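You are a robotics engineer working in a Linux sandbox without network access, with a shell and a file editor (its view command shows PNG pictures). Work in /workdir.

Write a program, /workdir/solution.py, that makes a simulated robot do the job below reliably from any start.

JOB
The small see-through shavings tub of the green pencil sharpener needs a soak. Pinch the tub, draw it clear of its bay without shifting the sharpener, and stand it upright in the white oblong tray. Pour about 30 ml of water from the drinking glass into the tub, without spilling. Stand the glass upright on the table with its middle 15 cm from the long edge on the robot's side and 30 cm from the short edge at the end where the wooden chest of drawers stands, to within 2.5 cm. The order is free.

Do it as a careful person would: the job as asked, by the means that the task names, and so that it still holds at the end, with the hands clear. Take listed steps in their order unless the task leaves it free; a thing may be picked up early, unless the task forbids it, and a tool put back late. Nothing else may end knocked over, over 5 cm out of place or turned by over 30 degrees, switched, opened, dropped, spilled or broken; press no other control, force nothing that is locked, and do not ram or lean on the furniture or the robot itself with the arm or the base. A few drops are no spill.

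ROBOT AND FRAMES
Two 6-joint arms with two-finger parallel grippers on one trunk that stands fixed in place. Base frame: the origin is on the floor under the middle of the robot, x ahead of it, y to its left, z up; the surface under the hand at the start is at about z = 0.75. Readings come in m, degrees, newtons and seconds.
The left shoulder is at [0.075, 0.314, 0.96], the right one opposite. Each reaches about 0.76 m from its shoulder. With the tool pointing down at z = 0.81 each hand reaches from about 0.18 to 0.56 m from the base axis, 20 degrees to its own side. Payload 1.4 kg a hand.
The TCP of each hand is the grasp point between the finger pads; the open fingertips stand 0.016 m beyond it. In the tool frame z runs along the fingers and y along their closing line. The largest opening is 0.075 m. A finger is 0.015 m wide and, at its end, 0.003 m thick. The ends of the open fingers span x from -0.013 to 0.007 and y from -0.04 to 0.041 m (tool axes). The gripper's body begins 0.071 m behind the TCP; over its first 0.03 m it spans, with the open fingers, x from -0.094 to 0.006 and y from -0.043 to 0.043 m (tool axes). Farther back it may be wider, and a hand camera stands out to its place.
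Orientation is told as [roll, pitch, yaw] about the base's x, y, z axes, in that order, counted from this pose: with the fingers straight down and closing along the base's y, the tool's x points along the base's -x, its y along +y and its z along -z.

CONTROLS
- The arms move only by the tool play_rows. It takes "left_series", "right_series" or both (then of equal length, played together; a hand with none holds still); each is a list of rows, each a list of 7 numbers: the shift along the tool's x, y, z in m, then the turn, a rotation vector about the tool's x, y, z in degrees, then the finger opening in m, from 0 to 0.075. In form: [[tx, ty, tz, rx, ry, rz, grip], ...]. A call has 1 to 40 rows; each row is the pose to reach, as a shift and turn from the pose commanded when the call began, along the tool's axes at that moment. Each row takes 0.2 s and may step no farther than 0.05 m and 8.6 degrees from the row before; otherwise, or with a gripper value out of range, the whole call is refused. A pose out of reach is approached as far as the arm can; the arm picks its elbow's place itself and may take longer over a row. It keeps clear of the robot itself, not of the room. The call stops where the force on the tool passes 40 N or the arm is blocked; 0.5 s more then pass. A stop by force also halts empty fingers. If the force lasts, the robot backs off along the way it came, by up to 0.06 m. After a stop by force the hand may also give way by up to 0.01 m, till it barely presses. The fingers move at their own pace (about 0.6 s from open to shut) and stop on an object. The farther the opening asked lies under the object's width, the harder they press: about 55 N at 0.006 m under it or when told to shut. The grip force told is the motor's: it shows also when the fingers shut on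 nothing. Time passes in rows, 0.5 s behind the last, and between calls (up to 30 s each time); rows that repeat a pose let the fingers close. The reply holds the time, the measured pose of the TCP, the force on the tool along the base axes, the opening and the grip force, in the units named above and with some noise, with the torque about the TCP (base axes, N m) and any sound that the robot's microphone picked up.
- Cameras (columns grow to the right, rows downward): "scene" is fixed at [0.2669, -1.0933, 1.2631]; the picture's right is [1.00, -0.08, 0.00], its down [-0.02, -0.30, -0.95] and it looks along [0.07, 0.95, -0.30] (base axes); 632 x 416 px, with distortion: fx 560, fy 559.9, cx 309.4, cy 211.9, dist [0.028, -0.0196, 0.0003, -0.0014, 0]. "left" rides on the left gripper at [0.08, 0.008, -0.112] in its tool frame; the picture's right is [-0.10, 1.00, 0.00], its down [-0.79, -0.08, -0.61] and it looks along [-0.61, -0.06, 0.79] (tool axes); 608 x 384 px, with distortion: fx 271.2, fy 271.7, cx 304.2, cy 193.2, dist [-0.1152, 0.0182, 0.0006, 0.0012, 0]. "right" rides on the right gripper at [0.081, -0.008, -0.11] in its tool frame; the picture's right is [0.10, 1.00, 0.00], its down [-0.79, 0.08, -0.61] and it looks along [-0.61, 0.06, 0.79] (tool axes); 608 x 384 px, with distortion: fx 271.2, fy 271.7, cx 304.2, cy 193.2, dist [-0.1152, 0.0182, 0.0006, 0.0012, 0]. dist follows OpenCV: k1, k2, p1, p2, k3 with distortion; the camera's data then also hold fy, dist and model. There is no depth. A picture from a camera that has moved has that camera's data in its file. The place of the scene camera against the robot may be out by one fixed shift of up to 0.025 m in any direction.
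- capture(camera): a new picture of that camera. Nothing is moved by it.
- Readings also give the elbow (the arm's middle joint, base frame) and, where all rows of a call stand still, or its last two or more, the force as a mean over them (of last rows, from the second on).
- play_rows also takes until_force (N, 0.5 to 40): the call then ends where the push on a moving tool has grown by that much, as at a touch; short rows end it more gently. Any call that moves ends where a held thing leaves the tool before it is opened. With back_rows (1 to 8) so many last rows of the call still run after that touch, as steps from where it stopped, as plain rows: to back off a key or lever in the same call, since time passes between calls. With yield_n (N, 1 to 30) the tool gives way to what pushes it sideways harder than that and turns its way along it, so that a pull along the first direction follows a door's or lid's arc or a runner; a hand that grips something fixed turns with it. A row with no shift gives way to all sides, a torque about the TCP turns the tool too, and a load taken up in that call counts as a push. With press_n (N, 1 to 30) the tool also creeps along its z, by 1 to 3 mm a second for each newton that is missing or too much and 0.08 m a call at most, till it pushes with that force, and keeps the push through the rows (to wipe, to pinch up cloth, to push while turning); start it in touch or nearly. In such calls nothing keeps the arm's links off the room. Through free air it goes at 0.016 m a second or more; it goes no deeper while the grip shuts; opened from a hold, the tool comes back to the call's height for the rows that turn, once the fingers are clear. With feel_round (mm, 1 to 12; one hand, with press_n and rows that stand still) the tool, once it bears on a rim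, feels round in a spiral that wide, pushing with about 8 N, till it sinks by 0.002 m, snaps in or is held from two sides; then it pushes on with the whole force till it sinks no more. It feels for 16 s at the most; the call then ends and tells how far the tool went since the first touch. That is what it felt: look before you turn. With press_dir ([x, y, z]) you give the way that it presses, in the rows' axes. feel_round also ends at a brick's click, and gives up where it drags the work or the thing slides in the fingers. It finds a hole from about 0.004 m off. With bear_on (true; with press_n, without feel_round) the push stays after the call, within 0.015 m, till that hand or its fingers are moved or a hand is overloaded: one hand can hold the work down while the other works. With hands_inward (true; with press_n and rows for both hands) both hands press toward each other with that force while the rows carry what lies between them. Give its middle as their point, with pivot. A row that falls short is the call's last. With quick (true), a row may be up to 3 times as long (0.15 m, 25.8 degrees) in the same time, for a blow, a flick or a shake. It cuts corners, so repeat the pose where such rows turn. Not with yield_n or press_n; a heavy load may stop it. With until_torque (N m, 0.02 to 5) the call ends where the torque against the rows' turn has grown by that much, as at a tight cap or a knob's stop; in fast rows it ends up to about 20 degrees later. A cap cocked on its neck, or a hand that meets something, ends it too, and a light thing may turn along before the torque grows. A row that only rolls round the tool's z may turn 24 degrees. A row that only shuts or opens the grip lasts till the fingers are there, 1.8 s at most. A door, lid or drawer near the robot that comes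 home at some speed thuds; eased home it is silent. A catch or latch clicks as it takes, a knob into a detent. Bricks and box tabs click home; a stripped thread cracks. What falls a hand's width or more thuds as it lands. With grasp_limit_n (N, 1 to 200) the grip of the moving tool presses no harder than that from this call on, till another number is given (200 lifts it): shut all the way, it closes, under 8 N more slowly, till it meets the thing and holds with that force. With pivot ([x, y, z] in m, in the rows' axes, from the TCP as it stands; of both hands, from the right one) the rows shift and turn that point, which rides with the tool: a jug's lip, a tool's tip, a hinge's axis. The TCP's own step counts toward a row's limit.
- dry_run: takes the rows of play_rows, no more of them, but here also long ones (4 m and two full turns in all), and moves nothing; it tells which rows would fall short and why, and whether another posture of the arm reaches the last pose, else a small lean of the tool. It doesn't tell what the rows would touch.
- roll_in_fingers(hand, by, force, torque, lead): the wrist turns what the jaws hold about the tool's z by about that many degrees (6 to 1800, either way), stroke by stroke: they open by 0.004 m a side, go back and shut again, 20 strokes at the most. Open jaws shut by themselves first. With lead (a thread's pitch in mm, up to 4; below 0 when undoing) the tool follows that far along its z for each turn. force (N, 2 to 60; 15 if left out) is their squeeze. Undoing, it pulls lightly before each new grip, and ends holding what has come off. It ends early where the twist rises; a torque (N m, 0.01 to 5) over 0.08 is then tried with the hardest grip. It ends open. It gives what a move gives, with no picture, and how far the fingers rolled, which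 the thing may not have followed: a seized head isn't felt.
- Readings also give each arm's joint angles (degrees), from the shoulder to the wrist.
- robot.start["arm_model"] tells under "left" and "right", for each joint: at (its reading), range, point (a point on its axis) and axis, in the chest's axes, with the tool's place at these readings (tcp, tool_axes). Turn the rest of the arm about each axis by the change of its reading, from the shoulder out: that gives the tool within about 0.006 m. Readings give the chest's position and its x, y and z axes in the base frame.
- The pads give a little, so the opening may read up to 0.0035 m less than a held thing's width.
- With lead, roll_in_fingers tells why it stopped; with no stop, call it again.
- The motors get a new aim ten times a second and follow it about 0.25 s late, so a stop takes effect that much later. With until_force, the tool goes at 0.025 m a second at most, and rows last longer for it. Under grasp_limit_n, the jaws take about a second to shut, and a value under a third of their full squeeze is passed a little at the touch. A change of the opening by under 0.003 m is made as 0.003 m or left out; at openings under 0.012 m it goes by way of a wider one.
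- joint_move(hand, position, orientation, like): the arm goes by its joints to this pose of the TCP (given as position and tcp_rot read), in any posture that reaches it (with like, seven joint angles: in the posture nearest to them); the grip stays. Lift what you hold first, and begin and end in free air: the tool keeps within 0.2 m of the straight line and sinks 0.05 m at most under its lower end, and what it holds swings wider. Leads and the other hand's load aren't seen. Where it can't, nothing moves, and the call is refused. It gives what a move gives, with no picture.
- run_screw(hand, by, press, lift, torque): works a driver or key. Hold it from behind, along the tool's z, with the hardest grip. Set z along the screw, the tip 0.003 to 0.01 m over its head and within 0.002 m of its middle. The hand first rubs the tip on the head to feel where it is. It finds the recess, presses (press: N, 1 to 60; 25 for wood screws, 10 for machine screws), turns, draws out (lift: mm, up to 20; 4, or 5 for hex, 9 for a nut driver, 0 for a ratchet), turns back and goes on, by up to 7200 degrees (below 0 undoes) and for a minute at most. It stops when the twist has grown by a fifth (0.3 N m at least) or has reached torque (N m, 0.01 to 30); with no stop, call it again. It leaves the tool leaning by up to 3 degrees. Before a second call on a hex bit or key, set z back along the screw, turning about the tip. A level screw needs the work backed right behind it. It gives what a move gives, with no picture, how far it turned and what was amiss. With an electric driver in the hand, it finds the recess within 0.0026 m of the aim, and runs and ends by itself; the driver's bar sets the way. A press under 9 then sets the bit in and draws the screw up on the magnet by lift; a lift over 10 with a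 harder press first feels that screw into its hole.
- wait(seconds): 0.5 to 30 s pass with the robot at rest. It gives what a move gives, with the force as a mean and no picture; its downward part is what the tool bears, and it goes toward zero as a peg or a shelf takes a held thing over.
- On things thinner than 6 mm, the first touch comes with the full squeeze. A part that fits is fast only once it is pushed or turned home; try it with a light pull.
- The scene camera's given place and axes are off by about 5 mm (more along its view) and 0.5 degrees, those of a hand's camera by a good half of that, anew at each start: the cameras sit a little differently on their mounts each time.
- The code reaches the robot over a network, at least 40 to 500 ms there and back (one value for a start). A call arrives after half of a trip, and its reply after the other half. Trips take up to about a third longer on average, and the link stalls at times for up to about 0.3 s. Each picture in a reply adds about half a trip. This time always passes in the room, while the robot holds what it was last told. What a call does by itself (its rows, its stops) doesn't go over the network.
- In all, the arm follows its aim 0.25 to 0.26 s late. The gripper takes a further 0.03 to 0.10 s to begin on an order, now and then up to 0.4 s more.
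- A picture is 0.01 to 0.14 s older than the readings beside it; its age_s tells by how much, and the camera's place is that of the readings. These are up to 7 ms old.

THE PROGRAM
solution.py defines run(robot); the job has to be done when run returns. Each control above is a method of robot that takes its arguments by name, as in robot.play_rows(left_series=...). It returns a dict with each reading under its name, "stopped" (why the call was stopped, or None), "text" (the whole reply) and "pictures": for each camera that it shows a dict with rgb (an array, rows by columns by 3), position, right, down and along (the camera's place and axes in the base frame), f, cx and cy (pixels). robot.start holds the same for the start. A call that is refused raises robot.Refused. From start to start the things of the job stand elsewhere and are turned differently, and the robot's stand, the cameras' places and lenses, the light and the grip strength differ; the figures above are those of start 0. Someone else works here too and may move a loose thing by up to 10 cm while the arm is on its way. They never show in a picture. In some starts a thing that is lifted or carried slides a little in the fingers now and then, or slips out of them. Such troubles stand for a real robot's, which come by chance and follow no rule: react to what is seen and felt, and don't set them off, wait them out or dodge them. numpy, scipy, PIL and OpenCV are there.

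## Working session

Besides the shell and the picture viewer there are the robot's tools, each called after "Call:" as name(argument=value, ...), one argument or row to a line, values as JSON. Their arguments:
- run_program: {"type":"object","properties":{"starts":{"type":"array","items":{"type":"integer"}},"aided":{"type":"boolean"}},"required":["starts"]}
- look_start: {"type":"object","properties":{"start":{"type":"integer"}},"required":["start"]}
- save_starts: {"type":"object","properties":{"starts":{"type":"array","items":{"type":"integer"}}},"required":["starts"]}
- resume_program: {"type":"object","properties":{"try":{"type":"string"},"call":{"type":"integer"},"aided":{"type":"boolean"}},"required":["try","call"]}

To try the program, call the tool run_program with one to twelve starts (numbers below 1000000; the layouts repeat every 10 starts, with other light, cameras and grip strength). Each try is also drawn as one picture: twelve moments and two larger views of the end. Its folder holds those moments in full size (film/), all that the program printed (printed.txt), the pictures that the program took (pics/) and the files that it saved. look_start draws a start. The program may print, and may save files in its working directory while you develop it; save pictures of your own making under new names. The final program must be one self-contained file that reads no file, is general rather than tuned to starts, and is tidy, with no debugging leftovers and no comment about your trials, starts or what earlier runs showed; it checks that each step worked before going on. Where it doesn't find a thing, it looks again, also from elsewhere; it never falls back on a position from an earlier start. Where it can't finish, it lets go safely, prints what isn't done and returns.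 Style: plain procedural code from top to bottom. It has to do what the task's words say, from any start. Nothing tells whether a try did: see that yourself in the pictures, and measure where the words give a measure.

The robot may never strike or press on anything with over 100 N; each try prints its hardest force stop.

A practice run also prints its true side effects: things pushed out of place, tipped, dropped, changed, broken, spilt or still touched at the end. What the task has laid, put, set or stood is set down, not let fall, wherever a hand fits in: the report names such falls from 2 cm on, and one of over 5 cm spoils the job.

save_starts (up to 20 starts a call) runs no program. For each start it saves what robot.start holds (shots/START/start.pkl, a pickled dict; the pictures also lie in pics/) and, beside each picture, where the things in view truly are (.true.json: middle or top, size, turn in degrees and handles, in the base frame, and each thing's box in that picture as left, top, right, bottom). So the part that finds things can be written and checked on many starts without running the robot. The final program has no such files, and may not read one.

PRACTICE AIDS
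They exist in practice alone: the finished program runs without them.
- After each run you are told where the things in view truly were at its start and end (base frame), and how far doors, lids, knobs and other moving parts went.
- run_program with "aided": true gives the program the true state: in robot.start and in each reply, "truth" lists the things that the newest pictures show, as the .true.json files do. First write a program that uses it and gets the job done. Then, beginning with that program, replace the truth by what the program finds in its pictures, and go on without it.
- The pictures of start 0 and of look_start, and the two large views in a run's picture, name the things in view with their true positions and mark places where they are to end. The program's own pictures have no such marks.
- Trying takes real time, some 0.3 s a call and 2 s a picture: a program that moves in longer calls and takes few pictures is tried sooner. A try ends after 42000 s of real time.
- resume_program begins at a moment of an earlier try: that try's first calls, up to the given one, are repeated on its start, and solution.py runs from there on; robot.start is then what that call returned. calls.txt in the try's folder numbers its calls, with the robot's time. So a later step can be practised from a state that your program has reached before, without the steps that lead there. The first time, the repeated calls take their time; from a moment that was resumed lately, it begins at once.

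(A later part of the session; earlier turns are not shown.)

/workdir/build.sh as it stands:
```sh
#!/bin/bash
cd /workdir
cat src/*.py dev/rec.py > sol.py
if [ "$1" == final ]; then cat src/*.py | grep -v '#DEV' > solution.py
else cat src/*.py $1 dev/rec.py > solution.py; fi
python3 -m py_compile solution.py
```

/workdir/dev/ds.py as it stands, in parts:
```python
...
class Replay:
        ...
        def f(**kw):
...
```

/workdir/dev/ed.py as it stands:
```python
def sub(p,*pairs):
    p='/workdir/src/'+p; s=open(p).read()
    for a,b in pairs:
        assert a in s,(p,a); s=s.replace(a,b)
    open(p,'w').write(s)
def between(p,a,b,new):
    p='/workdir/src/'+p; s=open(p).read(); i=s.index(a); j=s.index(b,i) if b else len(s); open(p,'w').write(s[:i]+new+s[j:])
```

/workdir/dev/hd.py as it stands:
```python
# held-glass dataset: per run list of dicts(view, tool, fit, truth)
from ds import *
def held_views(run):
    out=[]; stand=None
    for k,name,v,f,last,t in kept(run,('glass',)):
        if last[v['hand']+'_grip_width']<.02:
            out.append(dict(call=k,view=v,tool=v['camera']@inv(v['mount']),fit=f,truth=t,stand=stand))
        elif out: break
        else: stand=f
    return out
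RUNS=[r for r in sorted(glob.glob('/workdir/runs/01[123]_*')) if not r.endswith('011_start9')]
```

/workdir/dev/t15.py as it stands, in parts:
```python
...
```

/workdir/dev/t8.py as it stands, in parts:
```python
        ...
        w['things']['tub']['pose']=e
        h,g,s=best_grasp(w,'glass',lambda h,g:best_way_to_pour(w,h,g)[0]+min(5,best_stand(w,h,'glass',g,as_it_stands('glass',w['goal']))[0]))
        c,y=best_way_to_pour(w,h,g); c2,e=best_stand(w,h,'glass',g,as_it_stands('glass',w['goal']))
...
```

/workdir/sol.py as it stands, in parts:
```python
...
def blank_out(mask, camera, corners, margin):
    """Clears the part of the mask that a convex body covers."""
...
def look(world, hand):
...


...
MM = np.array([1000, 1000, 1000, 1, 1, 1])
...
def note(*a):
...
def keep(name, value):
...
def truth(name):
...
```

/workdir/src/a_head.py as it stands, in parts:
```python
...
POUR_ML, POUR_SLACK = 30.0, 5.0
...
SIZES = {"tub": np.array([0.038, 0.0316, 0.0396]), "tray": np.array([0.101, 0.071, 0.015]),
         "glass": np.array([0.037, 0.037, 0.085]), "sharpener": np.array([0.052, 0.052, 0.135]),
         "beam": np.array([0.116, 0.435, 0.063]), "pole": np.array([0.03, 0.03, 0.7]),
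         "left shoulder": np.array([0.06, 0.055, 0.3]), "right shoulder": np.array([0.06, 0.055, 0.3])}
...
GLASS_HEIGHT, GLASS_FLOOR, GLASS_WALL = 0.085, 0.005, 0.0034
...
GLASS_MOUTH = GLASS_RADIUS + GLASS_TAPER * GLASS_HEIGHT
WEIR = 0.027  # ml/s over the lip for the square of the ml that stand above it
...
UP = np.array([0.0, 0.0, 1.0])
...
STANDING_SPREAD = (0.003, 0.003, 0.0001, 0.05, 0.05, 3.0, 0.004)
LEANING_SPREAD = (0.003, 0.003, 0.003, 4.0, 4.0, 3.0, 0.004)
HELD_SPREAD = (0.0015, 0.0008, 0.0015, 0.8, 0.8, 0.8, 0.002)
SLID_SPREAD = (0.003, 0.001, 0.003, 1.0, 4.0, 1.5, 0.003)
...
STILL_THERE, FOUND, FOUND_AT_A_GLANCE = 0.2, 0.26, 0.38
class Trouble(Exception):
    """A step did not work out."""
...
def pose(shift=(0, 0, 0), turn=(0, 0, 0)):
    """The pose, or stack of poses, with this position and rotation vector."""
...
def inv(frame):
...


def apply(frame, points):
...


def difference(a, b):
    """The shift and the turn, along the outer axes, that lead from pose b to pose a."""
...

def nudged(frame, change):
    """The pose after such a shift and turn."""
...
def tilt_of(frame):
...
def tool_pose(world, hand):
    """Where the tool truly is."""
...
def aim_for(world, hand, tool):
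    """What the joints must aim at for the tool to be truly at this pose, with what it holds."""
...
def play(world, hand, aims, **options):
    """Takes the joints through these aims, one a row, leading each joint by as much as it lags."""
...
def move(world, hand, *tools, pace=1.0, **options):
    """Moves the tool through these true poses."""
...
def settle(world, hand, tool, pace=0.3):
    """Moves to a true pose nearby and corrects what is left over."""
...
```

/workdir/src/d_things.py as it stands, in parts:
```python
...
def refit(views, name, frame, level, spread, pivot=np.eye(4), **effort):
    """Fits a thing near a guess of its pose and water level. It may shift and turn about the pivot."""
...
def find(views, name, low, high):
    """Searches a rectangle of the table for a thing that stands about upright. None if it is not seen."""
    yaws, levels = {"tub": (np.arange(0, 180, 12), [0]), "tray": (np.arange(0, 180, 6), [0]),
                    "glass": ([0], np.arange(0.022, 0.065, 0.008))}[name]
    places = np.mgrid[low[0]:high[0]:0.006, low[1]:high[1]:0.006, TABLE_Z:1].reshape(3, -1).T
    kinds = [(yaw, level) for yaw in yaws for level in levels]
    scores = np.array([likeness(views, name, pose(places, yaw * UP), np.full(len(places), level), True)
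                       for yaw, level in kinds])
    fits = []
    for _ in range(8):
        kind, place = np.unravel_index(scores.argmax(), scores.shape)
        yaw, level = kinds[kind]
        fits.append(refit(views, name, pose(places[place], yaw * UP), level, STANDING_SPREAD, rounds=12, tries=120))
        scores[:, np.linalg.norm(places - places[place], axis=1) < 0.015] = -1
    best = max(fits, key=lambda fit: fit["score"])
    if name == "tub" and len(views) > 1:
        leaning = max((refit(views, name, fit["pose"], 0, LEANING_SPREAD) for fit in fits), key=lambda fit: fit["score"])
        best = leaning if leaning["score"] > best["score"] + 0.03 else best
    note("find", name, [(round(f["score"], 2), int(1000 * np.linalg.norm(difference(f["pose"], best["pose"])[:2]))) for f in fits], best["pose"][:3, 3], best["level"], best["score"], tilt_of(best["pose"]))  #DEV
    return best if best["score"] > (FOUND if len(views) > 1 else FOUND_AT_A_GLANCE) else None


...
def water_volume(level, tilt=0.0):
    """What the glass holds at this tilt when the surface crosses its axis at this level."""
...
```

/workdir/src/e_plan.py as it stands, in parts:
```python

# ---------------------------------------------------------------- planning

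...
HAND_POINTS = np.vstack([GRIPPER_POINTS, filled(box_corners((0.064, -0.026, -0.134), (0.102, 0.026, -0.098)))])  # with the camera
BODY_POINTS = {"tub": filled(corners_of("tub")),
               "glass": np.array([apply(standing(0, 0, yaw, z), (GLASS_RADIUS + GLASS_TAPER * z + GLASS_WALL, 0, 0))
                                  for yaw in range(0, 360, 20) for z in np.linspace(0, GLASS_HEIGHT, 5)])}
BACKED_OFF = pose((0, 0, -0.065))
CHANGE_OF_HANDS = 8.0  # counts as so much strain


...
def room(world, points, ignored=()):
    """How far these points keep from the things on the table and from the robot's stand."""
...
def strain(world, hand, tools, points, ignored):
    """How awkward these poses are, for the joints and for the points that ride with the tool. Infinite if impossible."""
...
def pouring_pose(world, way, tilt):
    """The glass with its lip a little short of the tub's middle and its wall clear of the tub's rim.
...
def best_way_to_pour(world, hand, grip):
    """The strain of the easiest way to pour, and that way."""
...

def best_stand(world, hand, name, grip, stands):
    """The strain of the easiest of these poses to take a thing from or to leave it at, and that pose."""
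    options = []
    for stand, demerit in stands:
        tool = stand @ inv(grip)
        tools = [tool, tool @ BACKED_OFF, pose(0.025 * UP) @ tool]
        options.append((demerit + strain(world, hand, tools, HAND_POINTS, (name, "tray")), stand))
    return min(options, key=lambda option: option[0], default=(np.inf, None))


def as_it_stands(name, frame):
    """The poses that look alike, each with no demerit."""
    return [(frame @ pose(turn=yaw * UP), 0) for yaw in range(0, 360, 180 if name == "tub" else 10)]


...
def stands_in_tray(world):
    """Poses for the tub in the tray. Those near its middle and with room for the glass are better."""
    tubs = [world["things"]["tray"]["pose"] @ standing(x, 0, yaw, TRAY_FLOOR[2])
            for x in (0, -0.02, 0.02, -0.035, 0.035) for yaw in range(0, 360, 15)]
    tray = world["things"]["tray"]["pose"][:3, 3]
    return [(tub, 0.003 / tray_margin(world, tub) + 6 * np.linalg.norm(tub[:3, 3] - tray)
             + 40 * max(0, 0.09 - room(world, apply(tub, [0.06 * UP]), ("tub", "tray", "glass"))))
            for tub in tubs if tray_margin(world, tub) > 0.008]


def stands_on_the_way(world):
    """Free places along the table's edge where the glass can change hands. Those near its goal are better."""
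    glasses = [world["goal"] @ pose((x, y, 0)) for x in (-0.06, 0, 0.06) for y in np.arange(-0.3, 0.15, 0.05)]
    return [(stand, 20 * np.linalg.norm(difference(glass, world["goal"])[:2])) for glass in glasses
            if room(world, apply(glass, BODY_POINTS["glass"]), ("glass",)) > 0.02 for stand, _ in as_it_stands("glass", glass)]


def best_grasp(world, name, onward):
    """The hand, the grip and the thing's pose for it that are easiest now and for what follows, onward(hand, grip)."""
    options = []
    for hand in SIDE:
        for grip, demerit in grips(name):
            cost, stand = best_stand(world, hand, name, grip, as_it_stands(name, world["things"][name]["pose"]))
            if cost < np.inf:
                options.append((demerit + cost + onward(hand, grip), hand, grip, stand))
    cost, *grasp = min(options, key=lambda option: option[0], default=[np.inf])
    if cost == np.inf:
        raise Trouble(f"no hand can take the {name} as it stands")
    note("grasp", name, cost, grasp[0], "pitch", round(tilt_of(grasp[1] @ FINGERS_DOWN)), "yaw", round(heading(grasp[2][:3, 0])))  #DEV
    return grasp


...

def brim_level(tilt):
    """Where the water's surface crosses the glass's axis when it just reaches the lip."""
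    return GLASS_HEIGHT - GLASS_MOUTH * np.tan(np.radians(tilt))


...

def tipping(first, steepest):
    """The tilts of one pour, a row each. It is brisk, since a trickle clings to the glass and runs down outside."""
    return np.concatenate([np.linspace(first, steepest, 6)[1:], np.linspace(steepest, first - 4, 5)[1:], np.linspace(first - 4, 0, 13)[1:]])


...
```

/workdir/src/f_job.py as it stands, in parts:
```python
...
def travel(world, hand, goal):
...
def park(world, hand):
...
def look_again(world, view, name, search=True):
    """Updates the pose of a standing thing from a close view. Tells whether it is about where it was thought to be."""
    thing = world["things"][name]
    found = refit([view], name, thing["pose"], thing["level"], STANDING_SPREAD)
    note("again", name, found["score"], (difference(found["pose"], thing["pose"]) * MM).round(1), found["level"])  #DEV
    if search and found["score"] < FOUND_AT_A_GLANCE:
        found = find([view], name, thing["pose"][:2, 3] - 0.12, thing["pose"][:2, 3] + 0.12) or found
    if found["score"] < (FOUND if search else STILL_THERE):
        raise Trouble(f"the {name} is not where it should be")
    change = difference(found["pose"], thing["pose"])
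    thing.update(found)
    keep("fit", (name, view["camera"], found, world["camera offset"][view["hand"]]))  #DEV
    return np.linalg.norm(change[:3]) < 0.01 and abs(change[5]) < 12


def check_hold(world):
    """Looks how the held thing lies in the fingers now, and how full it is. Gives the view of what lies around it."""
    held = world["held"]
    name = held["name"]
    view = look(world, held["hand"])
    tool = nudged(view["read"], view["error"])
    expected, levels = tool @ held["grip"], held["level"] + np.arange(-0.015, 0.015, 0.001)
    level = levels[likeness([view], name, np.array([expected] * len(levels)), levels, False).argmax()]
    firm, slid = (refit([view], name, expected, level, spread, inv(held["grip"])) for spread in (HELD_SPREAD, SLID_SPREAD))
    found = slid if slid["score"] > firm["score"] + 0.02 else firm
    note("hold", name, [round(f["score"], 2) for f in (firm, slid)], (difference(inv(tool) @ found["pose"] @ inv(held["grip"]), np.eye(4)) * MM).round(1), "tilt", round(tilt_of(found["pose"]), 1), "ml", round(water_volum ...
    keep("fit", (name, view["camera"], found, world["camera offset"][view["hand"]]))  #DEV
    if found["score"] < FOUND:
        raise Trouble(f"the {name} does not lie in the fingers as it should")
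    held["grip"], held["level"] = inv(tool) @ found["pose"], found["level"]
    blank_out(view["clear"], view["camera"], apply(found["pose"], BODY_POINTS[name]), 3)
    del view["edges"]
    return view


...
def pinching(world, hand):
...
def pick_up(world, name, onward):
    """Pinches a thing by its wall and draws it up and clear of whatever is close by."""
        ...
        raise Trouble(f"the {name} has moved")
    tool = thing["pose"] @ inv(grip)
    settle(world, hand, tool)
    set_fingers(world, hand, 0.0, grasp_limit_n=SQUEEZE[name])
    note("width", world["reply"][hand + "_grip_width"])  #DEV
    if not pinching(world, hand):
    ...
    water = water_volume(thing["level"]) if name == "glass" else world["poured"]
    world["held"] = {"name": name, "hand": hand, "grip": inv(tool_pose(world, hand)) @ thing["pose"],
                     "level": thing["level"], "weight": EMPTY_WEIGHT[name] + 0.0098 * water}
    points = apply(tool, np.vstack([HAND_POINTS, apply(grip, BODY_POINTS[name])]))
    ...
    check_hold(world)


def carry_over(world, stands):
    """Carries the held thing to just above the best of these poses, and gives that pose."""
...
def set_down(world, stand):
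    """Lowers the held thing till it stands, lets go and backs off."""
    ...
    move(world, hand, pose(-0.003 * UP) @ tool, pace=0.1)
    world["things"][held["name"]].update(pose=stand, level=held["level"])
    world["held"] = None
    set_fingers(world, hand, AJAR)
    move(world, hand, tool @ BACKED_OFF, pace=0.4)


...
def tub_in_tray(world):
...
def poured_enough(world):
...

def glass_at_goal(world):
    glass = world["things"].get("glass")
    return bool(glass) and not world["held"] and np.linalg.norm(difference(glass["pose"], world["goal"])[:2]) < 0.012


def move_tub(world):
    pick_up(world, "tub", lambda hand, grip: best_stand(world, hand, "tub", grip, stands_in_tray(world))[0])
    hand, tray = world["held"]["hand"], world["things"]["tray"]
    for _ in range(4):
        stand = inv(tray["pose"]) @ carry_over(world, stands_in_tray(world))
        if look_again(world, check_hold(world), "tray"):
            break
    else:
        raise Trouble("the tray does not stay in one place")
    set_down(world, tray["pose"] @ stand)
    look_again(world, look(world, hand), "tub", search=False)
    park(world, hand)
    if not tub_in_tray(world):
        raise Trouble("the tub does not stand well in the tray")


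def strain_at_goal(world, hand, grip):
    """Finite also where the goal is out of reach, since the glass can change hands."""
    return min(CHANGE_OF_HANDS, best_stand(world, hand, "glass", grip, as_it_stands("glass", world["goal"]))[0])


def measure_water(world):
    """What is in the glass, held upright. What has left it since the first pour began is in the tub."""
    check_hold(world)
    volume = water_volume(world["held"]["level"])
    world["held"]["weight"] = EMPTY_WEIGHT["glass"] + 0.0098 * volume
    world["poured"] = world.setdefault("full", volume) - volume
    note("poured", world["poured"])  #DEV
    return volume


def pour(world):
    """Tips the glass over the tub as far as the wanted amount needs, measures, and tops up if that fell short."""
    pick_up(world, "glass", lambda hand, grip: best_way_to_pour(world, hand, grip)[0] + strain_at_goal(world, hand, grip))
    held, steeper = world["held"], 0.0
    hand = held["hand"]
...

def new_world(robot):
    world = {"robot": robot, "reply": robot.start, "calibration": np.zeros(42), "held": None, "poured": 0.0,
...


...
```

```bash
cd /workdir/dev && python3 - <<'E'
from ed import *
sub('e_plan.py',('for x in (0, -0.02, 0.02, -0.035, 0.035) for yaw','for x in np.linspace(-0.045, 0.045, 11) for yaw'))
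between('e_plan.py','def best_stand','def as_it_stands','''def best_stand(world, hand, name, grip, stands):
    """The strain of the easiest of these poses to take a thing from or to leave it at, and that pose."""
    least, best = np.inf, None
    for stand, demerit in sorted(stands, key=lambda entry: entry[1]):
        if demerit >= least:
            break
        tool = stand @ inv(grip)
        cost = demerit + strain(world, hand, [tool, tool @ BACKED_OFF, pose(0.025 * UP) @ tool], HAND_POINTS, (name, "tray"))
        if cost < least:
            least, best = cost, stand
    return least, best


''')
between('e_plan.py','def stands_on_the_way','def best_grasp','''def stands_near_goal(world):
    """Free poses for the glass. Those off its goal serve only to pass it to the other hand."""
    shifts = [(x, y, 0) for x in (-0.01, 0, 0.01) for y in (-0.01, 0, 0.01)]
    shifts += [(x, y, 0) for x in (-0.06, 0, 0.06) for y in np.arange(-0.3, 0.15, 0.05)]
    glasses = [(world["goal"] @ pose(shift), np.interp(np.linalg.norm(shift), (0, 0.025, 0.4), (0, 8, 16))) for shift in shifts]
    return [(stand, demerit) for glass, demerit in glasses if room(world, apply(glass, BODY_POINTS["glass"]), ("glass",)) > 0.006
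            for stand, _ in as_it_stands("glass", glass)]


''')
sub('e_plan.py',('CHANGE_OF_HANDS = 8.0  # counts as so much strain\n',''))
between('e_plan.py','def tipping',None,'''def ready_tilt(volume):
    """A little short of the tilt at which the water reaches the lip."""
    return brentq(lambda tilt: brim_volume(tilt) - volume, 0, 89) - 8


def tipping(ready, steepest):
    """The tilts of one pour, a row each. It is brisk, since a trickle clings to the glass and runs down outside."""
    return np.interp(np.arange(1, 22), (0, 5, 9, 21), (ready, steepest, ready - 4, 0))


def outflow(volume, tilts):
    """How much runs out during these rows. The lip is a weir: the flow goes with the square of what lies above it."""
    left = volume
    for tilt in np.interp(np.arange(0, len(tilts), 0.25), np.arange(len(tilts)), tilts):
        left -= 0.05 * WEIR * max(0, left - brim_volume(tilt)) ** 2
    return volume - left


def pouring_tilt(volume, wanted):
    ready = ready_tilt(volume)
    tilts = np.linspace(ready + 9, min(ready + 29, 89), 12)
    return np.interp(wanted, [outflow(volume, tipping(ready, steepest)) for steepest in tilts], tilts)
''')
between('e_plan.py','def brim_level','def ready_tilt','''def brim_volume(tilt):
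    """What the glass holds when the water just reaches the lip."""
    return water_volume(GLASS_HEIGHT - GLASS_MOUTH * np.tan(np.radians(tilt)), tilt)


''')
sub('d_things.py',('''    if name == "tub" and len(views) > 1:
        leaning = max((refit(views, name, fit["pose"], 0, LEANING_SPREAD) for fit in fits), key=lambda fit: fit["score"])
''','''    if name != "tray" and len(views) > 1:
        leaning = max((refit(views, name, fit["pose"], fit["level"], LEANING_SPREAD) for fit in fits), key=lambda fit: fit["score"])
'''))
sub('f_job.py',('''    found = refit([view], name, thing["pose"], thing["level"], STANDING_SPREAD)
''','''    levels = thing["level"] + np.array([0, -0.006, 0.006] if name == "glass" else [0])
    found = max((refit([view], name, thing["pose"], level, STANDING_SPREAD) for level in levels), key=lambda fit: fit["score"])
'''),('''@ thing["pose"],
                     "level": thing["level"], "weight"''','''@ thing["pose"],
                     "weight"'''),
('''    world["things"][held["name"]].update(pose=stand, level=held["level"])
    world["held"] = None
''','''    world["things"][held["name"]]["pose"], world["held"] = stand, None
'''))
between('f_job.py','def check_hold','# ------','''def check_hold(world, tolerance=0.0):
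    """Looks how the held thing lies in the fingers now, and gives the view of what lies around it.

    A shift within the tolerance is put down to the picture.
    """
    held = world["held"]
    name = held["name"]
    view = look(world, held["hand"])
    tool, fits = nudged(view["read"], view["error"]), []
    for drop, twist in ((0, 0), (0, 0), (0.007, 0), (0.014, 0), (0.004, -12), (0.004, 12)):
        guess = pose(-drop * UP) @ tool @ pose(turn=(0, twist, 0)) @ held["grip"]
        spread = SLID_SPREAD if fits else HELD_SPREAD
        fits.append(refit([view], name, guess, world["things"][name]["level"], spread, inv(guess) @ tool))
    found = max(fits, key=lambda fit: fit["score"] + 0.035 * (fit is fits[0]))
    note("hold", name, [round(f["score"], 2) for f in fits], (difference(inv(tool) @ found["pose"] @ inv(held["grip"]), np.eye(4)) * MM).round(1), "tilt", round(tilt_of(found["pose"]), 1), "ml", round(water_volume(found["level"], tilt_of(found["pose"])), 1))  #DEV
    keep("fit", (name, view["camera"], found, world["camera offset"][view["hand"]]))  #DEV
    if found["score"] < FOUND or not pinching(world, held["hand"]):
        raise Trouble(f"the {name} does not lie in the fingers as it should")
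    if np.linalg.norm((found["pose"] - tool @ held["grip"]) @ np.append(SIZES[name] * UP / 2, 1)) > tolerance:
        held["grip"] = inv(tool) @ found["pose"]
    blank_out(view["clear"], view["camera"], apply(found["pose"], BODY_POINTS[name]), 3)
    del view["edges"]
    return view


''')
between('f_job.py','def glass_at_goal','def new_world','''def glass_at_goal(world):
    glass = world["things"].get("glass")
    return (bool(glass) and not world["held"] and tilt_of(glass["pose"]) < 4
            and np.linalg.norm(difference(glass["pose"], world["goal"])[:2]) < 0.017)


def move_tub(world):
    stands = stands_in_tray(world)
    pick_up(world, "tub", lambda hand, grip: best_stand(world, hand, "tub", grip, stands)[0])
    hand, tray = world["held"]["hand"], world["things"]["tray"]
    for _ in range(4):
        stand = inv(tray["pose"]) @ carry_over(world, stands_in_tray(world))
        if look_again(world, check_hold(world), "tray"):
            break
    else:
        raise Trouble("the tray does not stay in one place")
    set_down(world, tray["pose"] @ stand)
    look_again(world, look(world, hand), "tub", search=False)
    park(world, hand)
    if not tub_in_tray(world):
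        raise Trouble("the tub does not stand well in the tray")


def tipped_tool(world, way, tilt):
    return pouring_pose(world, way, tilt) @ inv(world["held"]["grip"])


def tilt_gently(world, way, tilt):
    """Turns the glass about its lip, a little above where it pours from."""
    hand = world["held"]["hand"]
    tilts = np.linspace(tilt_of(tool_pose(world, hand) @ world["held"]["grip"]), tilt, 5)[1:]
    move(world, hand, *[pose(0.00025 * step * UP) @ tipped_tool(world, way, step) for step in tilts], pace=0.6)


def let_water_calm(world):
    world["reply"] = world["robot"].wait(seconds=2)


def pour(world):
    """Tips the glass over the tub once, as far as its fill and the wanted amount call for."""
    stands = stands_near_goal(world)
    pick_up(world, "glass", lambda hand, grip: best_way_to_pour(world, hand, grip)[0] + best_stand(world, hand, "glass", grip, stands)[0])
    held, glass = world["held"], world["things"]["glass"]
    hand, volume, wanted = held["hand"], water_volume(glass["level"]), POUR_ML - world["poured"]
    ready = ready_tilt(volume)
    cost, way = best_way_to_pour(world, hand, held["grip"])
    if cost == np.inf:
        raise Trouble("the glass cannot be tipped over the tub")
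    travel(world, hand, tipped_tool(world, way, 0))
    let_water_calm(world)
    check_hold(world)
    if inv(held["grip"])[2, 3] > GLASS_HEIGHT + 0.004:
        raise Trouble("the glass has slid too far down in the fingers to be tipped")
    try:
        tilt_gently(world, way, ready)
        look_again(world, check_hold(world, tolerance=0.005), "tub", search=False)
        settle(world, hand, tipped_tool(world, way, ready))
        let_water_calm(world)
        tilts = tipping(ready, pouring_tilt(volume, wanted))
        note("pour", round(cost, 2), way, "V", volume, "ready", ready, "steepest", tilts.max(), "now", tilt_of(tool_pose(world, hand) @ held["grip"]), "true", (truth("brush water glass") or {}).get("tilt"))  #DEV
        keep("pour", (volume, tilts, truth("brush water glass"), tilt_of(tool_pose(world, hand) @ held["grip"])))  #DEV
        world.setdefault("full", volume)
        world["poured"] = POUR_ML
        glass["level"] = brentq(lambda level: water_volume(level) - volume + outflow(volume, tilts), 0, GLASS_HEIGHT)
        play(world, hand, [aim_for(world, hand, tipped_tool(world, way, tilt)) for tilt in tilts])
    except Trouble:
        if pinching(world, hand):
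            tilt_gently(world, way, 0)
        raise
    held["weight"] -= 0.0098 * wanted
    let_water_calm(world)
    check_hold(world)


def place_glass(world):
    """Stands the glass at its goal, and reads from its level how much has been poured."""
    stands = stands_near_goal(world)
    if not world["held"]:
        pick_up(world, "glass", lambda hand, grip: best_stand(world, hand, "glass", grip, stands)[0])
    hand = world["held"]["hand"]
    stand = carry_over(world, stands)
    check_hold(world)
    set_down(world, stand)
    look_again(world, look(world, hand), "glass")
    world["poured"] = world["full"] - water_volume(world["things"]["glass"]["level"])
    note("poured", world["poured"])  #DEV
    park(world, hand)
    if not poured_enough(world):
        raise Trouble("too little water has come out")
    if not glass_at_goal(world):
        raise Trouble("the glass does not stand at its place yet")


''')
s=open('t8.py').read().replace("min(5,best_stand(w,h,'glass',g,as_it_stands('glass',w['goal']))[0])","best_stand(w,h,'glass',g,stands_near_goal(w))[0]"); open('t8.py','w').write(s)
E
cd .. && ./build.sh
cd dev && python3 t8.py | cut -c1-200 | tail -5
```

```text
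layout 9
[-1] grasp tub 3.1738 right pitch 15 yaw 4
   tub head   94 spare  25 room  38 | head  -59 spare  21 room  17 [0.027 0.   ]
[-1] grasp glass 4.4113 right pitch 25 yaw 160
   glass head   70 spare  33 room  95 | pour (120, 20, 0.04) ['head   50 spare  24 room  49', 'head   75 spare  18 room  23'] | head   60 spare  62 room  54 3.2
```

Call:
run_program(
  starts=[9,19,12,13,15,6,11,8],
  aided=true,
)

```text
start 9: the program ran to its end; ended at 198 s after 76 calls; force stops 0; side effects: none; picture: runs/016_start9/film.png
truly, at the start (base frame, m): shavings tub middle [0.368, 0.125, 0.77], turned 4.0 degrees; palette top [0.207, -0.161, 0.754], turned 1.0 degrees; brush water glass middle [0.295, -0.316, 0.793], turned -139.0 degrees; front table edge top [0.25, -0.35, 0.75], turned -90.0 degrees; palette tray middle [0.207, -0.161, 0.758], turned 1.0 degrees; electric pencil sharpener middle [0.47, 0.2, 0.816], turned -90.0 degrees; electric pencil sharpener cord middle [0.551, 0.255, 0.791]; HB drawing pencil middle [0.514, -0.061, 0.754], turned -103.0 degrees; 2B drawing pencil middle [0.516, -0.035, 0.754], turned -105.0 degrees; marker middle [0.523, -0.321, 0.759], turned -82.0 degrees; ruler middle [0.57, 0.018, 0.753], turned 1.0 degrees; electric pencil sharpener plug middle [0.599, 0.28, 0.771], turned -90.0 degrees; drawing middle [0.55, -0.35, 0.754], its own corners [[0.445, -0.202, 0.754], [0.445, -0.499, 0.754], [0.655, -0.499, 0.754], [0.655, -0.202, 0.754]], 100% lying open; clipboard middle [0.553, -0.35, 0.756], turned -90.0 degrees; flowered tablecloth middle [0.591, -0.345, 0.75], its own corners [[0.388, 0.057, 0.751], [0.388, -0.742, 0.751], [0.798, -0.745, 0.751], [0.798, 0.055, 0.751]], 100% lying open
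truly, at the end (base frame, m): shavings tub middle [0.228, -0.156, 0.774], turned -150.0 degrees; palette top [0.207, -0.161, 0.754], turned 1.0 degrees; brush water glass middle [0.28, 0.11, 0.793], turned 176.0 degrees; front table edge top [0.25, -0.35, 0.75], turned -90.0 degrees; marker cap middle [0.492, -0.632, 0.757], turned -141.0 degrees; wire clip middle [0.554, -0.498, 0.757], turned to 0.3 degrees (shut 0.0, open 48.0); marker middle [0.523, -0.321, 0.759], turned -82.0 degrees; electric pencil sharpener middle [0.47, 0.2, 0.816], turned -90.0 degrees; drawing middle [0.55, -0.35, 0.754], its own corners [[0.445, -0.202, 0.754], [0.445, -0.499, 0.754], [0.655, -0.499, 0.754], [0.655, -0.202, 0.754]], 100% lying open; palette tray middle [0.207, -0.161, 0.758], turned 1.0 degrees; clipboard middle [0.553, -0.35, 0.756], turned -90.0 degrees; felt pen cap middle [0.42, -0.798, 0.76], turned 89.0 degrees; flowered tablecloth middle [0.591, -0.345, 0.75], its own corners [[0.388, 0.057, 0.751], [0.388, -0.742, 0.751], [0.798, -0.745, 0.751], [0.798, 0.055, 0.751]], 100% lying open
truly, parts that move: wire clip turns from 0 (shut) to 48 (open) degrees: 0.3 at the start, 0.3 to 0.3 on the way, 0.3 at the end
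Done, with 29 ml in the tub.

start 19: the program ran to its end; ended at 207 s after 75 calls; force stops 0; side effects: none; picture: runs/016_start19/film.png
truly, at the start (base frame, m): shavings tub middle [0.368, 0.125, 0.77], turned 4.0 degrees; palette top [0.207, -0.161, 0.754], turned 1.0 degrees; brush water glass middle [0.295, -0.316, 0.793], turned -139.0 degrees; front table edge top [0.25, -0.35, 0.75], turned -90.0 degrees; palette tray middle [0.207, -0.161, 0.758], turned 1.0 degrees; electric pencil sharpener middle [0.47, 0.2, 0.816], turned -90.0 degrees; HB drawing pencil middle [0.514, -0.061, 0.754], turned -103.0 degrees; 2B drawing pencil middle [0.516, -0.035, 0.754], turned -105.0 degrees; marker middle [0.523, -0.321, 0.759], turned -82.0 degrees; electric pencil sharpener cord middle [0.551, 0.255, 0.791]; drawing middle [0.55, -0.35, 0.754], its own corners [[0.445, -0.202, 0.754], [0.445, -0.499, 0.754], [0.655, -0.499, 0.754], [0.655, -0.202, 0.754]], 100% lying open; ruler middle [0.57, 0.018, 0.753], turned 1.0 degrees; clipboard middle [0.553, -0.35, 0.756], turned -90.0 degrees; flowered tablecloth middle [0.591, -0.345, 0.75], its own corners [[0.388, 0.057, 0.751], [0.388, -0.742, 0.751], [0.798, -0.745, 0.751], [0.798, 0.055, 0.751]], 100% lying open; electric pencil sharpener plug middle [0.599, 0.28, 0.771], turned -90.0 degrees
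truly, at the end (base frame, m): shavings tub middle [0.23, -0.155, 0.774], turned -149.0 degrees; palette top [0.207, -0.161, 0.754], turned 1.0 degrees; brush water glass middle [0.279, 0.109, 0.793], turned -178.0 degrees; front table edge top [0.25, -0.35, 0.75], turned -90.0 degrees; marker cap middle [0.492, -0.632, 0.757], turned -141.0 degrees; wire clip middle [0.554, -0.498, 0.757], turned to 0.3 degrees (shut 0.0, open 48.0); marker middle [0.523, -0.321, 0.759], turned -82.0 degrees; drawing middle [0.55, -0.35, 0.754], its own corners [[0.445, -0.202, 0.754], [0.445, -0.499, 0.754], [0.655, -0.499, 0.754], [0.655, -0.202, 0.754]], 100% lying open; palette tray middle [0.207, -0.161, 0.758], turned 1.0 degrees; clipboard middle [0.553, -0.35, 0.756], turned -90.0 degrees; electric pencil sharpener middle [0.47, 0.2, 0.816], turned -90.0 degrees; felt pen cap middle [0.42, -0.798, 0.76], turned 89.0 degrees; felt pen cap middle [0.44, -0.801, 0.76], turned 91.0 degrees; electric pencil sharpener cord middle [0.551, 0.255, 0.791]; felt pen cap middle [0.462, -0.8, 0.76], turned 89.0 degrees; flowered tablecloth middle [0.591, -0.345, 0.75], its own corners [[0.388, 0.057, 0.751], [0.388, -0.742, 0.751], [0.798, -0.745, 0.751], [0.798, 0.055, 0.751]], 100% lying open
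truly, parts that move: wire clip turns from 0 (shut) to 48 (open) degrees: 0.3 at the start, 0.3 to 0.3 on the way, 0.3 at the end
Done, with 26 ml in the tub.

start 12: the program ran to its end; ended at 304 s after 99 calls; force stops 0; side effects: none; picture: runs/016_start12/film.png
truly, at the start (base frame, m): shavings tub middle [0.339, 0.271, 0.77], turned -41.0 degrees; palette top [0.28, 0.03, 0.754], turned -90.0 degrees; brush water glass middle [0.199, -0.134, 0.793], turned 42.0 degrees; front table edge top [0.25, -0.25, 0.75], turned -90.0 degrees; electric pencil sharpener middle [0.47, 0.3, 0.816], turned -90.0 degrees; marker middle [0.523, -0.221, 0.759], turned -82.0 degrees; drawing middle [0.55, -0.25, 0.754], its own corners [[0.445, -0.101, 0.754], [0.445, -0.398, 0.754], [0.655, -0.399, 0.754], [0.655, -0.102, 0.754]], 100% lying open; clipboard middle [0.553, -0.249, 0.756], turned -90.0 degrees; electric pencil sharpener cord middle [0.551, 0.355, 0.791]; wire clip middle [0.554, -0.398, 0.757], turned to 0.3 degrees (shut 0.0, open 48.0); flowered tablecloth middle [0.591, -0.245, 0.75], its own corners [[0.388, 0.157, 0.751], [0.388, -0.642, 0.751], [0.798, -0.644, 0.751], [0.798, 0.155, 0.751]], 100% lying open; marker cap middle [0.492, -0.532, 0.757], turned -141.0 degrees; electric pencil sharpener plug middle [0.599, 0.38, 0.771], turned -90.0 degrees; palette tray middle [0.28, 0.03, 0.758], turned -90.0 degrees
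truly, at the end (base frame, m): shavings tub middle [0.274, 0.026, 0.774], turned -60.0 degrees; palette top [0.28, 0.03, 0.754], turned -90.0 degrees; brush water glass middle [0.276, 0.213, 0.793], turned 56.0 degrees; front table edge top [0.25, -0.25, 0.75], turned -90.0 degrees; marker cap middle [0.492, -0.532, 0.757], turned -141.0 degrees; electric pencil sharpener middle [0.47, 0.3, 0.816], turned -90.0 degrees; felt pen cap middle [0.421, -0.698, 0.76], turned 89.0 degrees; felt pen cap middle [0.44, -0.701, 0.76], turned 91.0 degrees; felt pen cap middle [0.462, -0.7, 0.76], turned 89.0 degrees; felt pen cap middle [0.483, -0.697, 0.76], turned 90.0 degrees; wire clip middle [0.554, -0.398, 0.757], turned to 0.3 degrees (shut 0.0, open 48.0); felt pen middle [0.419, -0.755, 0.76], turned 89.0 degrees; felt pen cap middle [0.503, -0.696, 0.76], turned 91.0 degrees; felt pen middle [0.441, -0.759, 0.76], turned 91.0 degrees; felt pen cap middle [0.525, -0.7, 0.76], turned 90.0 degrees; felt pen middle [0.461, -0.757, 0.76], turned 89.0 degrees
truly, parts that move: wire clip turns from 0 (shut) to 48 (open) degrees: 0.3 at the start, 0.3 to 0.3 on the way, 0.3 at the end
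Trouble: the tub is not where it should be.
Done, with 29 ml in the tub.

start 13: the program ran to its end; ended at 503 s after 173 calls; force stops 0; side effects: none; picture: runs/016_start13/film.png
truly, at the start (base frame, m): shavings tub middle [0.371, 0.195, 0.77], turned -64.0 degrees; palette top [0.278, 0.025, 0.754], turned -84.0 degrees; brush water glass middle [0.315, -0.155, 0.793], turned -157.0 degrees; front table edge top [0.3, -0.25, 0.75], turned -90.0 degrees; palette tray middle [0.278, 0.025, 0.758], turned -84.0 degrees; electric pencil sharpener middle [0.52, 0.3, 0.816], turned -90.0 degrees; 2B drawing pencil middle [0.566, 0.065, 0.754], turned -105.0 degrees; HB drawing pencil middle [0.564, 0.039, 0.754], turned -103.0 degrees; ruler middle [0.62, 0.118, 0.753], turned 1.0 degrees; marker middle [0.573, -0.221, 0.759], turned -82.0 degrees
truly, at the end (base frame, m): shavings tub middle [0.27, 0.059, 0.774], turned 168.0 degrees; palette top [0.277, 0.029, 0.754], turned -85.0 degrees; brush water glass middle [0.326, 0.213, 0.793], turned -29.0 degrees; front table edge top [0.3, -0.25, 0.75], turned -90.0 degrees; electric pencil sharpener middle [0.52, 0.3, 0.816], turned -90.0 degrees; felt pen cap middle [0.47, -0.698, 0.76], turned 89.0 degrees; felt pen cap middle [0.49, -0.701, 0.76], turned 91.0 degrees; felt pen cap middle [0.512, -0.7, 0.76], turned 89.0 degrees; felt pen cap middle [0.532, -0.697, 0.76], turned 90.0 degrees; felt pen middle [0.469, -0.755, 0.76], turned 89.0 degrees; felt pen cap middle [0.553, -0.697, 0.76], turned 91.0 degrees; felt pen middle [0.49, -0.759, 0.76], turned 91.0 degrees; wire clip middle [0.604, -0.398, 0.757], turned to 0.3 degrees (shut 0.0, open 48.0); felt pen middle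 [0.511, -0.757, 0.76], turned 89.0 degrees
truly, parts that move: wire clip turns from 0 (shut) to 48 (open) degrees: 0.3 at the start, 0.3 to 0.3 on the way, 0.3 at the end
Trouble: the glass has slid too far down in the fingers to be tipped.
Trouble: the glass has slid too far down in the fingers to be tipped.
Done, with 34 ml in the tub.

start 15: the program ran to its end; ended at 192 s after 76 calls; force stops 0; side effects: none; picture: runs/016_start15/film.png
truly, at the start (base frame, m): shavings tub middle [0.388, 0.326, 0.77], turned -108.0 degrees; palette top [0.275, 0.076, 0.754], turned 172.0 degrees; brush water glass middle [0.374, -0.233, 0.793], turned 3.0 degrees; front table edge top [0.3, -0.25, 0.75], turned -90.0 degrees; palette tray middle [0.275, 0.076, 0.758], turned 172.0 degrees; electric pencil sharpener middle [0.52, 0.3, 0.816], turned -90.0 degrees; electric pencil sharpener cord middle [0.601, 0.355, 0.791]; HB drawing pencil middle [0.564, 0.039, 0.754], turned -103.0 degrees; 2B drawing pencil middle [0.566, 0.066, 0.754], turned -105.0 degrees; electric pencil sharpener plug middle [0.649, 0.38, 0.771], turned -90.0 degrees; ruler middle [0.62, 0.118, 0.753], turned 1.0 degrees; marker middle [0.573, -0.221, 0.759], turned -82.0 degrees
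truly, at the end (base frame, m): shavings tub middle [0.276, 0.085, 0.774], turned 172.0 degrees; palette top [0.275, 0.076, 0.754], turned 172.0 degrees; brush water glass middle [0.325, 0.211, 0.793], turned 139.0 degrees; front table edge top [0.3, -0.25, 0.75], turned -90.0 degrees; felt pen cap middle [0.471, -0.698, 0.76], turned 89.0 degrees; marker cap middle [0.542, -0.532, 0.757], turned -141.0 degrees; electric pencil sharpener middle [0.52, 0.3, 0.816], turned -90.0 degrees; felt pen cap middle [0.49, -0.701, 0.76], turned 91.0 degrees; felt pen cap middle [0.512, -0.7, 0.76], turned 89.0 degrees; felt pen middle [0.469, -0.755, 0.76], turned 89.0 degrees; felt pen cap middle [0.533, -0.697, 0.76], turned 90.0 degrees; electric pencil sharpener cord middle [0.601, 0.355, 0.791]; felt pen middle [0.491, -0.759, 0.76], turned 91.0 degrees; felt pen cap middle [0.553, -0.696, 0.76], turned 91.0 degrees
truly, parts that move: wire clip turns from 0 (shut) to 48 (open) degrees: 0.3 at the start, 0.3 to 0.3 on the way, 0.3 at the end
Done, with 26 ml in the tub.

start 6: the program ran to its end; ended at 196 s after 73 calls; force stops 0; side effects: none; picture: runs/016_start6/film.png
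truly, at the start (base frame, m): shavings tub middle [0.477, 0.237, 0.77], turned -129.0 degrees; palette top [0.406, -0.127, 0.754], turned -79.0 degrees; brush water glass middle [0.43, -0.313, 0.793], turned 32.0 degrees; front table edge top [0.4, -0.4, 0.75], turned -90.0 degrees; palette tray middle [0.406, -0.127, 0.758], turned -79.0 degrees; electric pencil sharpener middle [0.62, 0.15, 0.816], turned -90.0 degrees
truly, at the end (base frame, m): shavings tub middle [0.404, -0.109, 0.774], turned -167.0 degrees; palette top [0.406, -0.127, 0.754], turned -79.0 degrees; brush water glass middle [0.426, 0.059, 0.793], turned -1.0 degrees; front table edge top [0.4, -0.4, 0.75], turned -90.0 degrees
truly, parts that move: wire clip turns from 0 (shut) to 48 (open) degrees: 0.3 at the start, 0.3 to 0.3 on the way, 0.3 at the end
Done, with 31 ml in the tub.

start 11: the program ran to its end; ended at 190 s after 77 calls; force stops 0; side effects: none; picture: runs/016_start11/film.png
truly, at the start (base frame, m): shavings tub middle [0.512, 0.259, 0.77], turned 44.0 degrees; palette top [0.452, -0.111, 0.754], turned -34.0 degrees; brush water glass middle [0.491, -0.364, 0.793], turned -54.0 degrees; front table edge top [0.45, -0.35, 0.75], turned -90.0 degrees; palette tray middle [0.452, -0.111, 0.758], turned -34.0 degrees
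truly, at the end (base frame, m): shavings tub middle [0.44, -0.099, 0.774], turned 55.0 degrees; palette top [0.452, -0.111, 0.754], turned -34.0 degrees; brush water glass middle [0.475, 0.11, 0.793], turned -57.0 degrees; front table edge top [0.45, -0.35, 0.75], turned -90.0 degrees
truly, parts that move: wire clip turns from 0 (shut) to 48 (open) degrees: 0.3 at the start, 0.3 to 0.3 on the way, 0.3 at the end
Done, with 33 ml in the tub.

start 8: the program ran to its end; ended at 306 s after 121 calls; force stops 0; side effects: none; picture: runs/016_start8/film.png
truly, at the start (base frame, m): shavings tub middle [0.445, 0.233, 0.77], turned -56.0 degrees; palette top [0.428, -0.1, 0.754], turned -9.0 degrees; brush water glass middle [0.443, -0.315, 0.793], turned -119.0 degrees; front table edge top [0.45, -0.35, 0.75], turned -90.0 degrees; palette tray middle [0.428, -0.1, 0.758], turned -9.0 degrees
truly, at the end (base frame, m): shavings tub middle [0.409, -0.098, 0.774], turned -99.0 degrees; palette top [0.428, -0.1, 0.754], turned -9.0 degrees; brush water glass middle [0.478, 0.11, 0.793], turned -160.0 degrees; front table edge top [0.45, -0.35, 0.75], turned -90.0 degrees
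truly, parts that move: wire clip turns from 0 (shut) to 48 (open) degrees: 0.3 at the start, 0.3 to 0.3 on the way, 0.3 at the end
Trouble: the glass has slid too far down in the fingers to be tipped.
Done, with 29 ml in the tub.
```

```bash
cd /workdir
for s in 12 13 8; do echo == $s; grep -E '\] (pour |hold|again|TROUBLE|!!|grasp|width)' runs/016_start$s/say.txt | cut -c1-130 | head -$([ $s = 12 ] && echo 7 || echo 40); done; cd dev;  python3 t15.py ../runs/016_*
```

```text
== 12
[24] grasp tub 1.6855 left pitch 25 yaw -40
[26] again tub 0.0685 [ 4.4  5.1  0.   0.   0.  -1. ] -0.0001
[26] TROUBLE the tub is not where it should be
[52] grasp tub 1.9784 left pitch 5 yaw 139
[54] again tub 0.5174 [ 0.3 -1.   0.  -0.  -0.  -0.4] -0.0002
[58] again tub 0.4662 [-0.   0.6  0.1 -0.   0.   0.1] -0.0004
[60] width 0.0025
== 13
[24] grasp tub 1.2425 left pitch 15 yaw -63
[26] again tub 0.5781 [-0.6  0.3 -0.  -0.   0.  -1. ] -0.0002
[30] again tub 0.5188 [ 0.7 -0.   0.   0.  -0.   0.8] -0.0002
[33] width 0.0023
[35] hold tub [0.49, 0.49, 0.49, 0.47, 0.49, 0.52] [-0.7  0.3 -0.5 -0.7 -0.6 -0.4] tilt 0.7 ml 0.0
[37] hold tub [0.41, 0.41, 0.41, 0.35, 0.41, 0.41] [ 2.2 -2.4  0.4  0.6 -0.8  1.1] tilt 0.4 ml 0.0
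[37] again tray 0.6628 [-0.1 -0.1 -0.4 -0.1 -0.1 -0.4] -0.0002
[44] again tub 0.4413 [-1.3  3.1 -0.1  0.   0.   0.1] -0.0004
[45] grasp glass 2.5561 left pitch 25 yaw -20
[47] again glass 0.5496 [ 0.1 -0.5  0.  -0.   0.   0. ] 0.0411
[50] again glass 0.5733 [ 0.1 -0.4  0.  -0.   0.   0. ] 0.0408
[54] width 0.005
[56] hold glass [0.27, 0.49, 0.49, 0.49, 0.49, 0.49] [ 3.  -2.9 15.9  1.4  0.2 -1. ] tilt 2.1 ml 101.1
[59] hold glass [0.41, 0.42, 0.43, 0.43, 0.43, 0.43] [ 0.5  2.3  0.1  0.2  0.4 -0.3] tilt 0.5 ml 104.6
[59] TROUBLE the glass has slid too far down in the fingers to be tipped
[92] grasp glass 2.6023 left pitch 25 yaw -10
[94] again glass 0.5545 [-0.  -0.8 -0.  -0.   0.  -0. ] 0.0406
[97] again glass 0.5529 [ 0.5 -0.   0.1 -0.   0.   0.1] 0.0406
[102] width 0.0059
[104] hold glass [0.39, 0.41, 0.43, 0.37, 0.41, 0.52] [-6.1 -4.1  0.  -2.4  0.9  2.6] tilt 3.7 ml 104.4
[107] hold glass [0.23, 0.24, 0.25, 0.43, 0.24, 0.36] [ 8.2  3.  21.7  1.2  2.  -1.7] tilt 3.1 ml 99.2
[107] TROUBLE the glass has slid too far down in the fingers to be tipped
[142] grasp glass 2.9034 left pitch 15 yaw -20
[144] again glass 0.5315 [ 0.2 -0.1  0.  -0.   0.  -0. ] 0.0414
[147] again glass 0.5541 [ 0.2 -0.3  0.  -0.   0.   0. ] 0.0413
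[151] width 0.0053
[153] hold glass [0.54, 0.55, 0.55, 0.54, 0.55, 0.54] [-3.1 -3.5 -1.1 -2.2  0.3  1. ] tilt 2.5 ml 108.0
[156] hold glass [0.45, 0.48, 0.48, 0.45, 0.45, 0.48] [ 3.9  2.5  0.7 -1.9  1.9 -0.1] tilt 2.5 ml 109.3
[158] hold glass [0.46, 0.46, 0.43, 0.35, 0.46, 0.44] [ 0.2 -0.5  0.2 -0.2 -0.   0. ] tilt 44.3 ml 112.5
[158] again tub 0.4781 [ 1.1  1.1  0.   0.  -0.  -0.5] 0.0004
[161] pour 2.11 (70, 0, 0.04) V 110.3409 ready 45.0773 steepest 70.5372 now 44.9826 true 46
[164] hold glass [0.44, 0.46, 0.46, 0.41, 0.44, 0.46] [-0.1  0.4 -0.1  0.4  0.3 -0.2] tilt 1.1 ml 74.1
[166] hold glass [0.53, 0.55, 0.55, 0.55, 0.54, 0.55] [-2.1  0.9 -0.5  0.1  1.3  0.3] tilt 1.6 ml 75.0
[172] again glass 0.5044 [-0.1  1.5  0.1  0.   0.  -0.1] 0.0306
== 8
[24] grasp tub 1.0595 left pitch 25 yaw -56
[26] again tub 0.5883 [ 0.6  0.5  0.  -0.   0.   0.3] -0.0001
[32] again tub 0.5184 [-0.6 -0.4  0.1 -0.   0.   0.4] -0.0001
[34] width 0.0025
[36] hold tub [0.5, 0.5, 0.5, 0.5, 0.5, 0.5] [-0.5 -0.3  0.4  1.1  1.1 -0.5] tilt 1.7 ml 0.0
[38] hold tub [0.42, 0.46, 0.46, 0.46, 0.46, 0.46] [ 0.6 -1.5  1.9 -0.9 -4.   0. ] tilt 4.0 ml 0.0
[38] again tray 0.6885 [-1.7  0.2  0.1 -0.   0.   0.2] 0.0001
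[44] again tub 0.506 [-1.  -0.3 -0.  -0.  -0.  -1. ] -0.0002
[45] grasp glass 2.2188 right pitch 35 yaw 130
[47] again glass 0.4969 [ 0.2  0.8  0.   0.  -0.   0. ] 0.0476
[51] again glass 0.5038 [-0.   0.4  0.1 -0.   0.   0.1] 0.0475
[54] width 0.006
[56] hold glass [0.44, 0.56, 0.56, 0.56, 0.56, 0.57] [ 5.4  0.2 16.7  0.8  2.2 -0.4] tilt 2.2 ml 127.0
[59] hold glass [0.45, 0.45, 0.45, 0.42, 0.42, 0.45] [-0.  -0.8 -0.1 -0.3 -0.2  0.3] tilt 0.3 ml 126.5
[59] TROUBLE the glass has slid too far down in the fingers to be tipped
[91] grasp glass 2.229 right pitch 35 yaw 130
[93] again glass 0.4804 [0.1 0.6 0.  0.  0.  0. ] 0.0476
[97] again glass 0.5045 [-0.   0.2  0.1  0.   0.  -0. ] 0.0476
[99] width 0.0057
[101] hold glass [0.55, 0.55, 0.55, 0.43, 0.54, 0.46] [-1.2  0.   0.4 -0.2 -0.4  0.3] tilt 0.8 ml 128.9
[104] hold glass [0.45, 0.45, 0.45, 0.45, 0.45, 0.4] [-0.3  0.2  0.1  0.4 -0.2 -0.2] tilt 0.8 ml 127.3
[106] hold glass [0.39, 0.39, 0.39, 0.29, 0.39, 0.39] [ 0.7  0.2  0.4 -0.8 -0.5  0.5] tilt 39.3 ml 129.2
[106] again tub 0.3855 [-0.4  2.3  0.   0.  -0.   0.1] 0.0002
[109] pour 1.36 (130, 0, 0.02) V 130.812 ready 40.5397 steepest 65.3119 now 40.5752 true 40
[112] hold glass [0.41, 0.41, 0.4, 0.34, 0.4, 0.37] [-0.6  0.1 -0.7  0.3  0.5 -0.1] tilt 0.7 ml 96.7
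[114] hold glass [0.52, 0.53, 0.53, 0.43, 0.53, 0.53] [-1.3  0.3  1.2  0.3 -0.9  0.1] tilt 1.1 ml 97.7
[120] again glass 0.5275 [ 4.5  0.8  0.   0.   0.  -0. ] 0.0384
016_start11 w 5.6 5.6 5.6 5.6 5.3 | up 0 0 0 1 -0 | side 0 2 2 2 1
016_start12 w 5.7 5.7 5.7 5.7 5.4 | up -1 -1 3 -1 -3 | side -0 -1 -1 -0 2
016_start13 w 3.4 3.2 | up -1 -2 | side -1 -1
016_start15 w 5.3 5.3 5.0 5.0 5.0 | up -1 -2 -0 -2 -1 | side 0 -4 -2 -2 -3
016_start19 w 6.1 6.1 6.1 6.1 6.1 | up -1 -0 -1 -1 -1 | side -0 2 1 1 2
/016_start6 w 5.0 4.0 3.7 3.4 3.1 | up 0 -10 -16 -15 -17 | side 0 -1 1 1 -7
/016_start8 w 3.8 3.6 | up -2 -2 | side -1 -0
/016_start9 w 7.8 7.8 7.6 7.6 7.6 | up -1 -1 -4 -2 -1 | side 1 -1 0 -0 1
```

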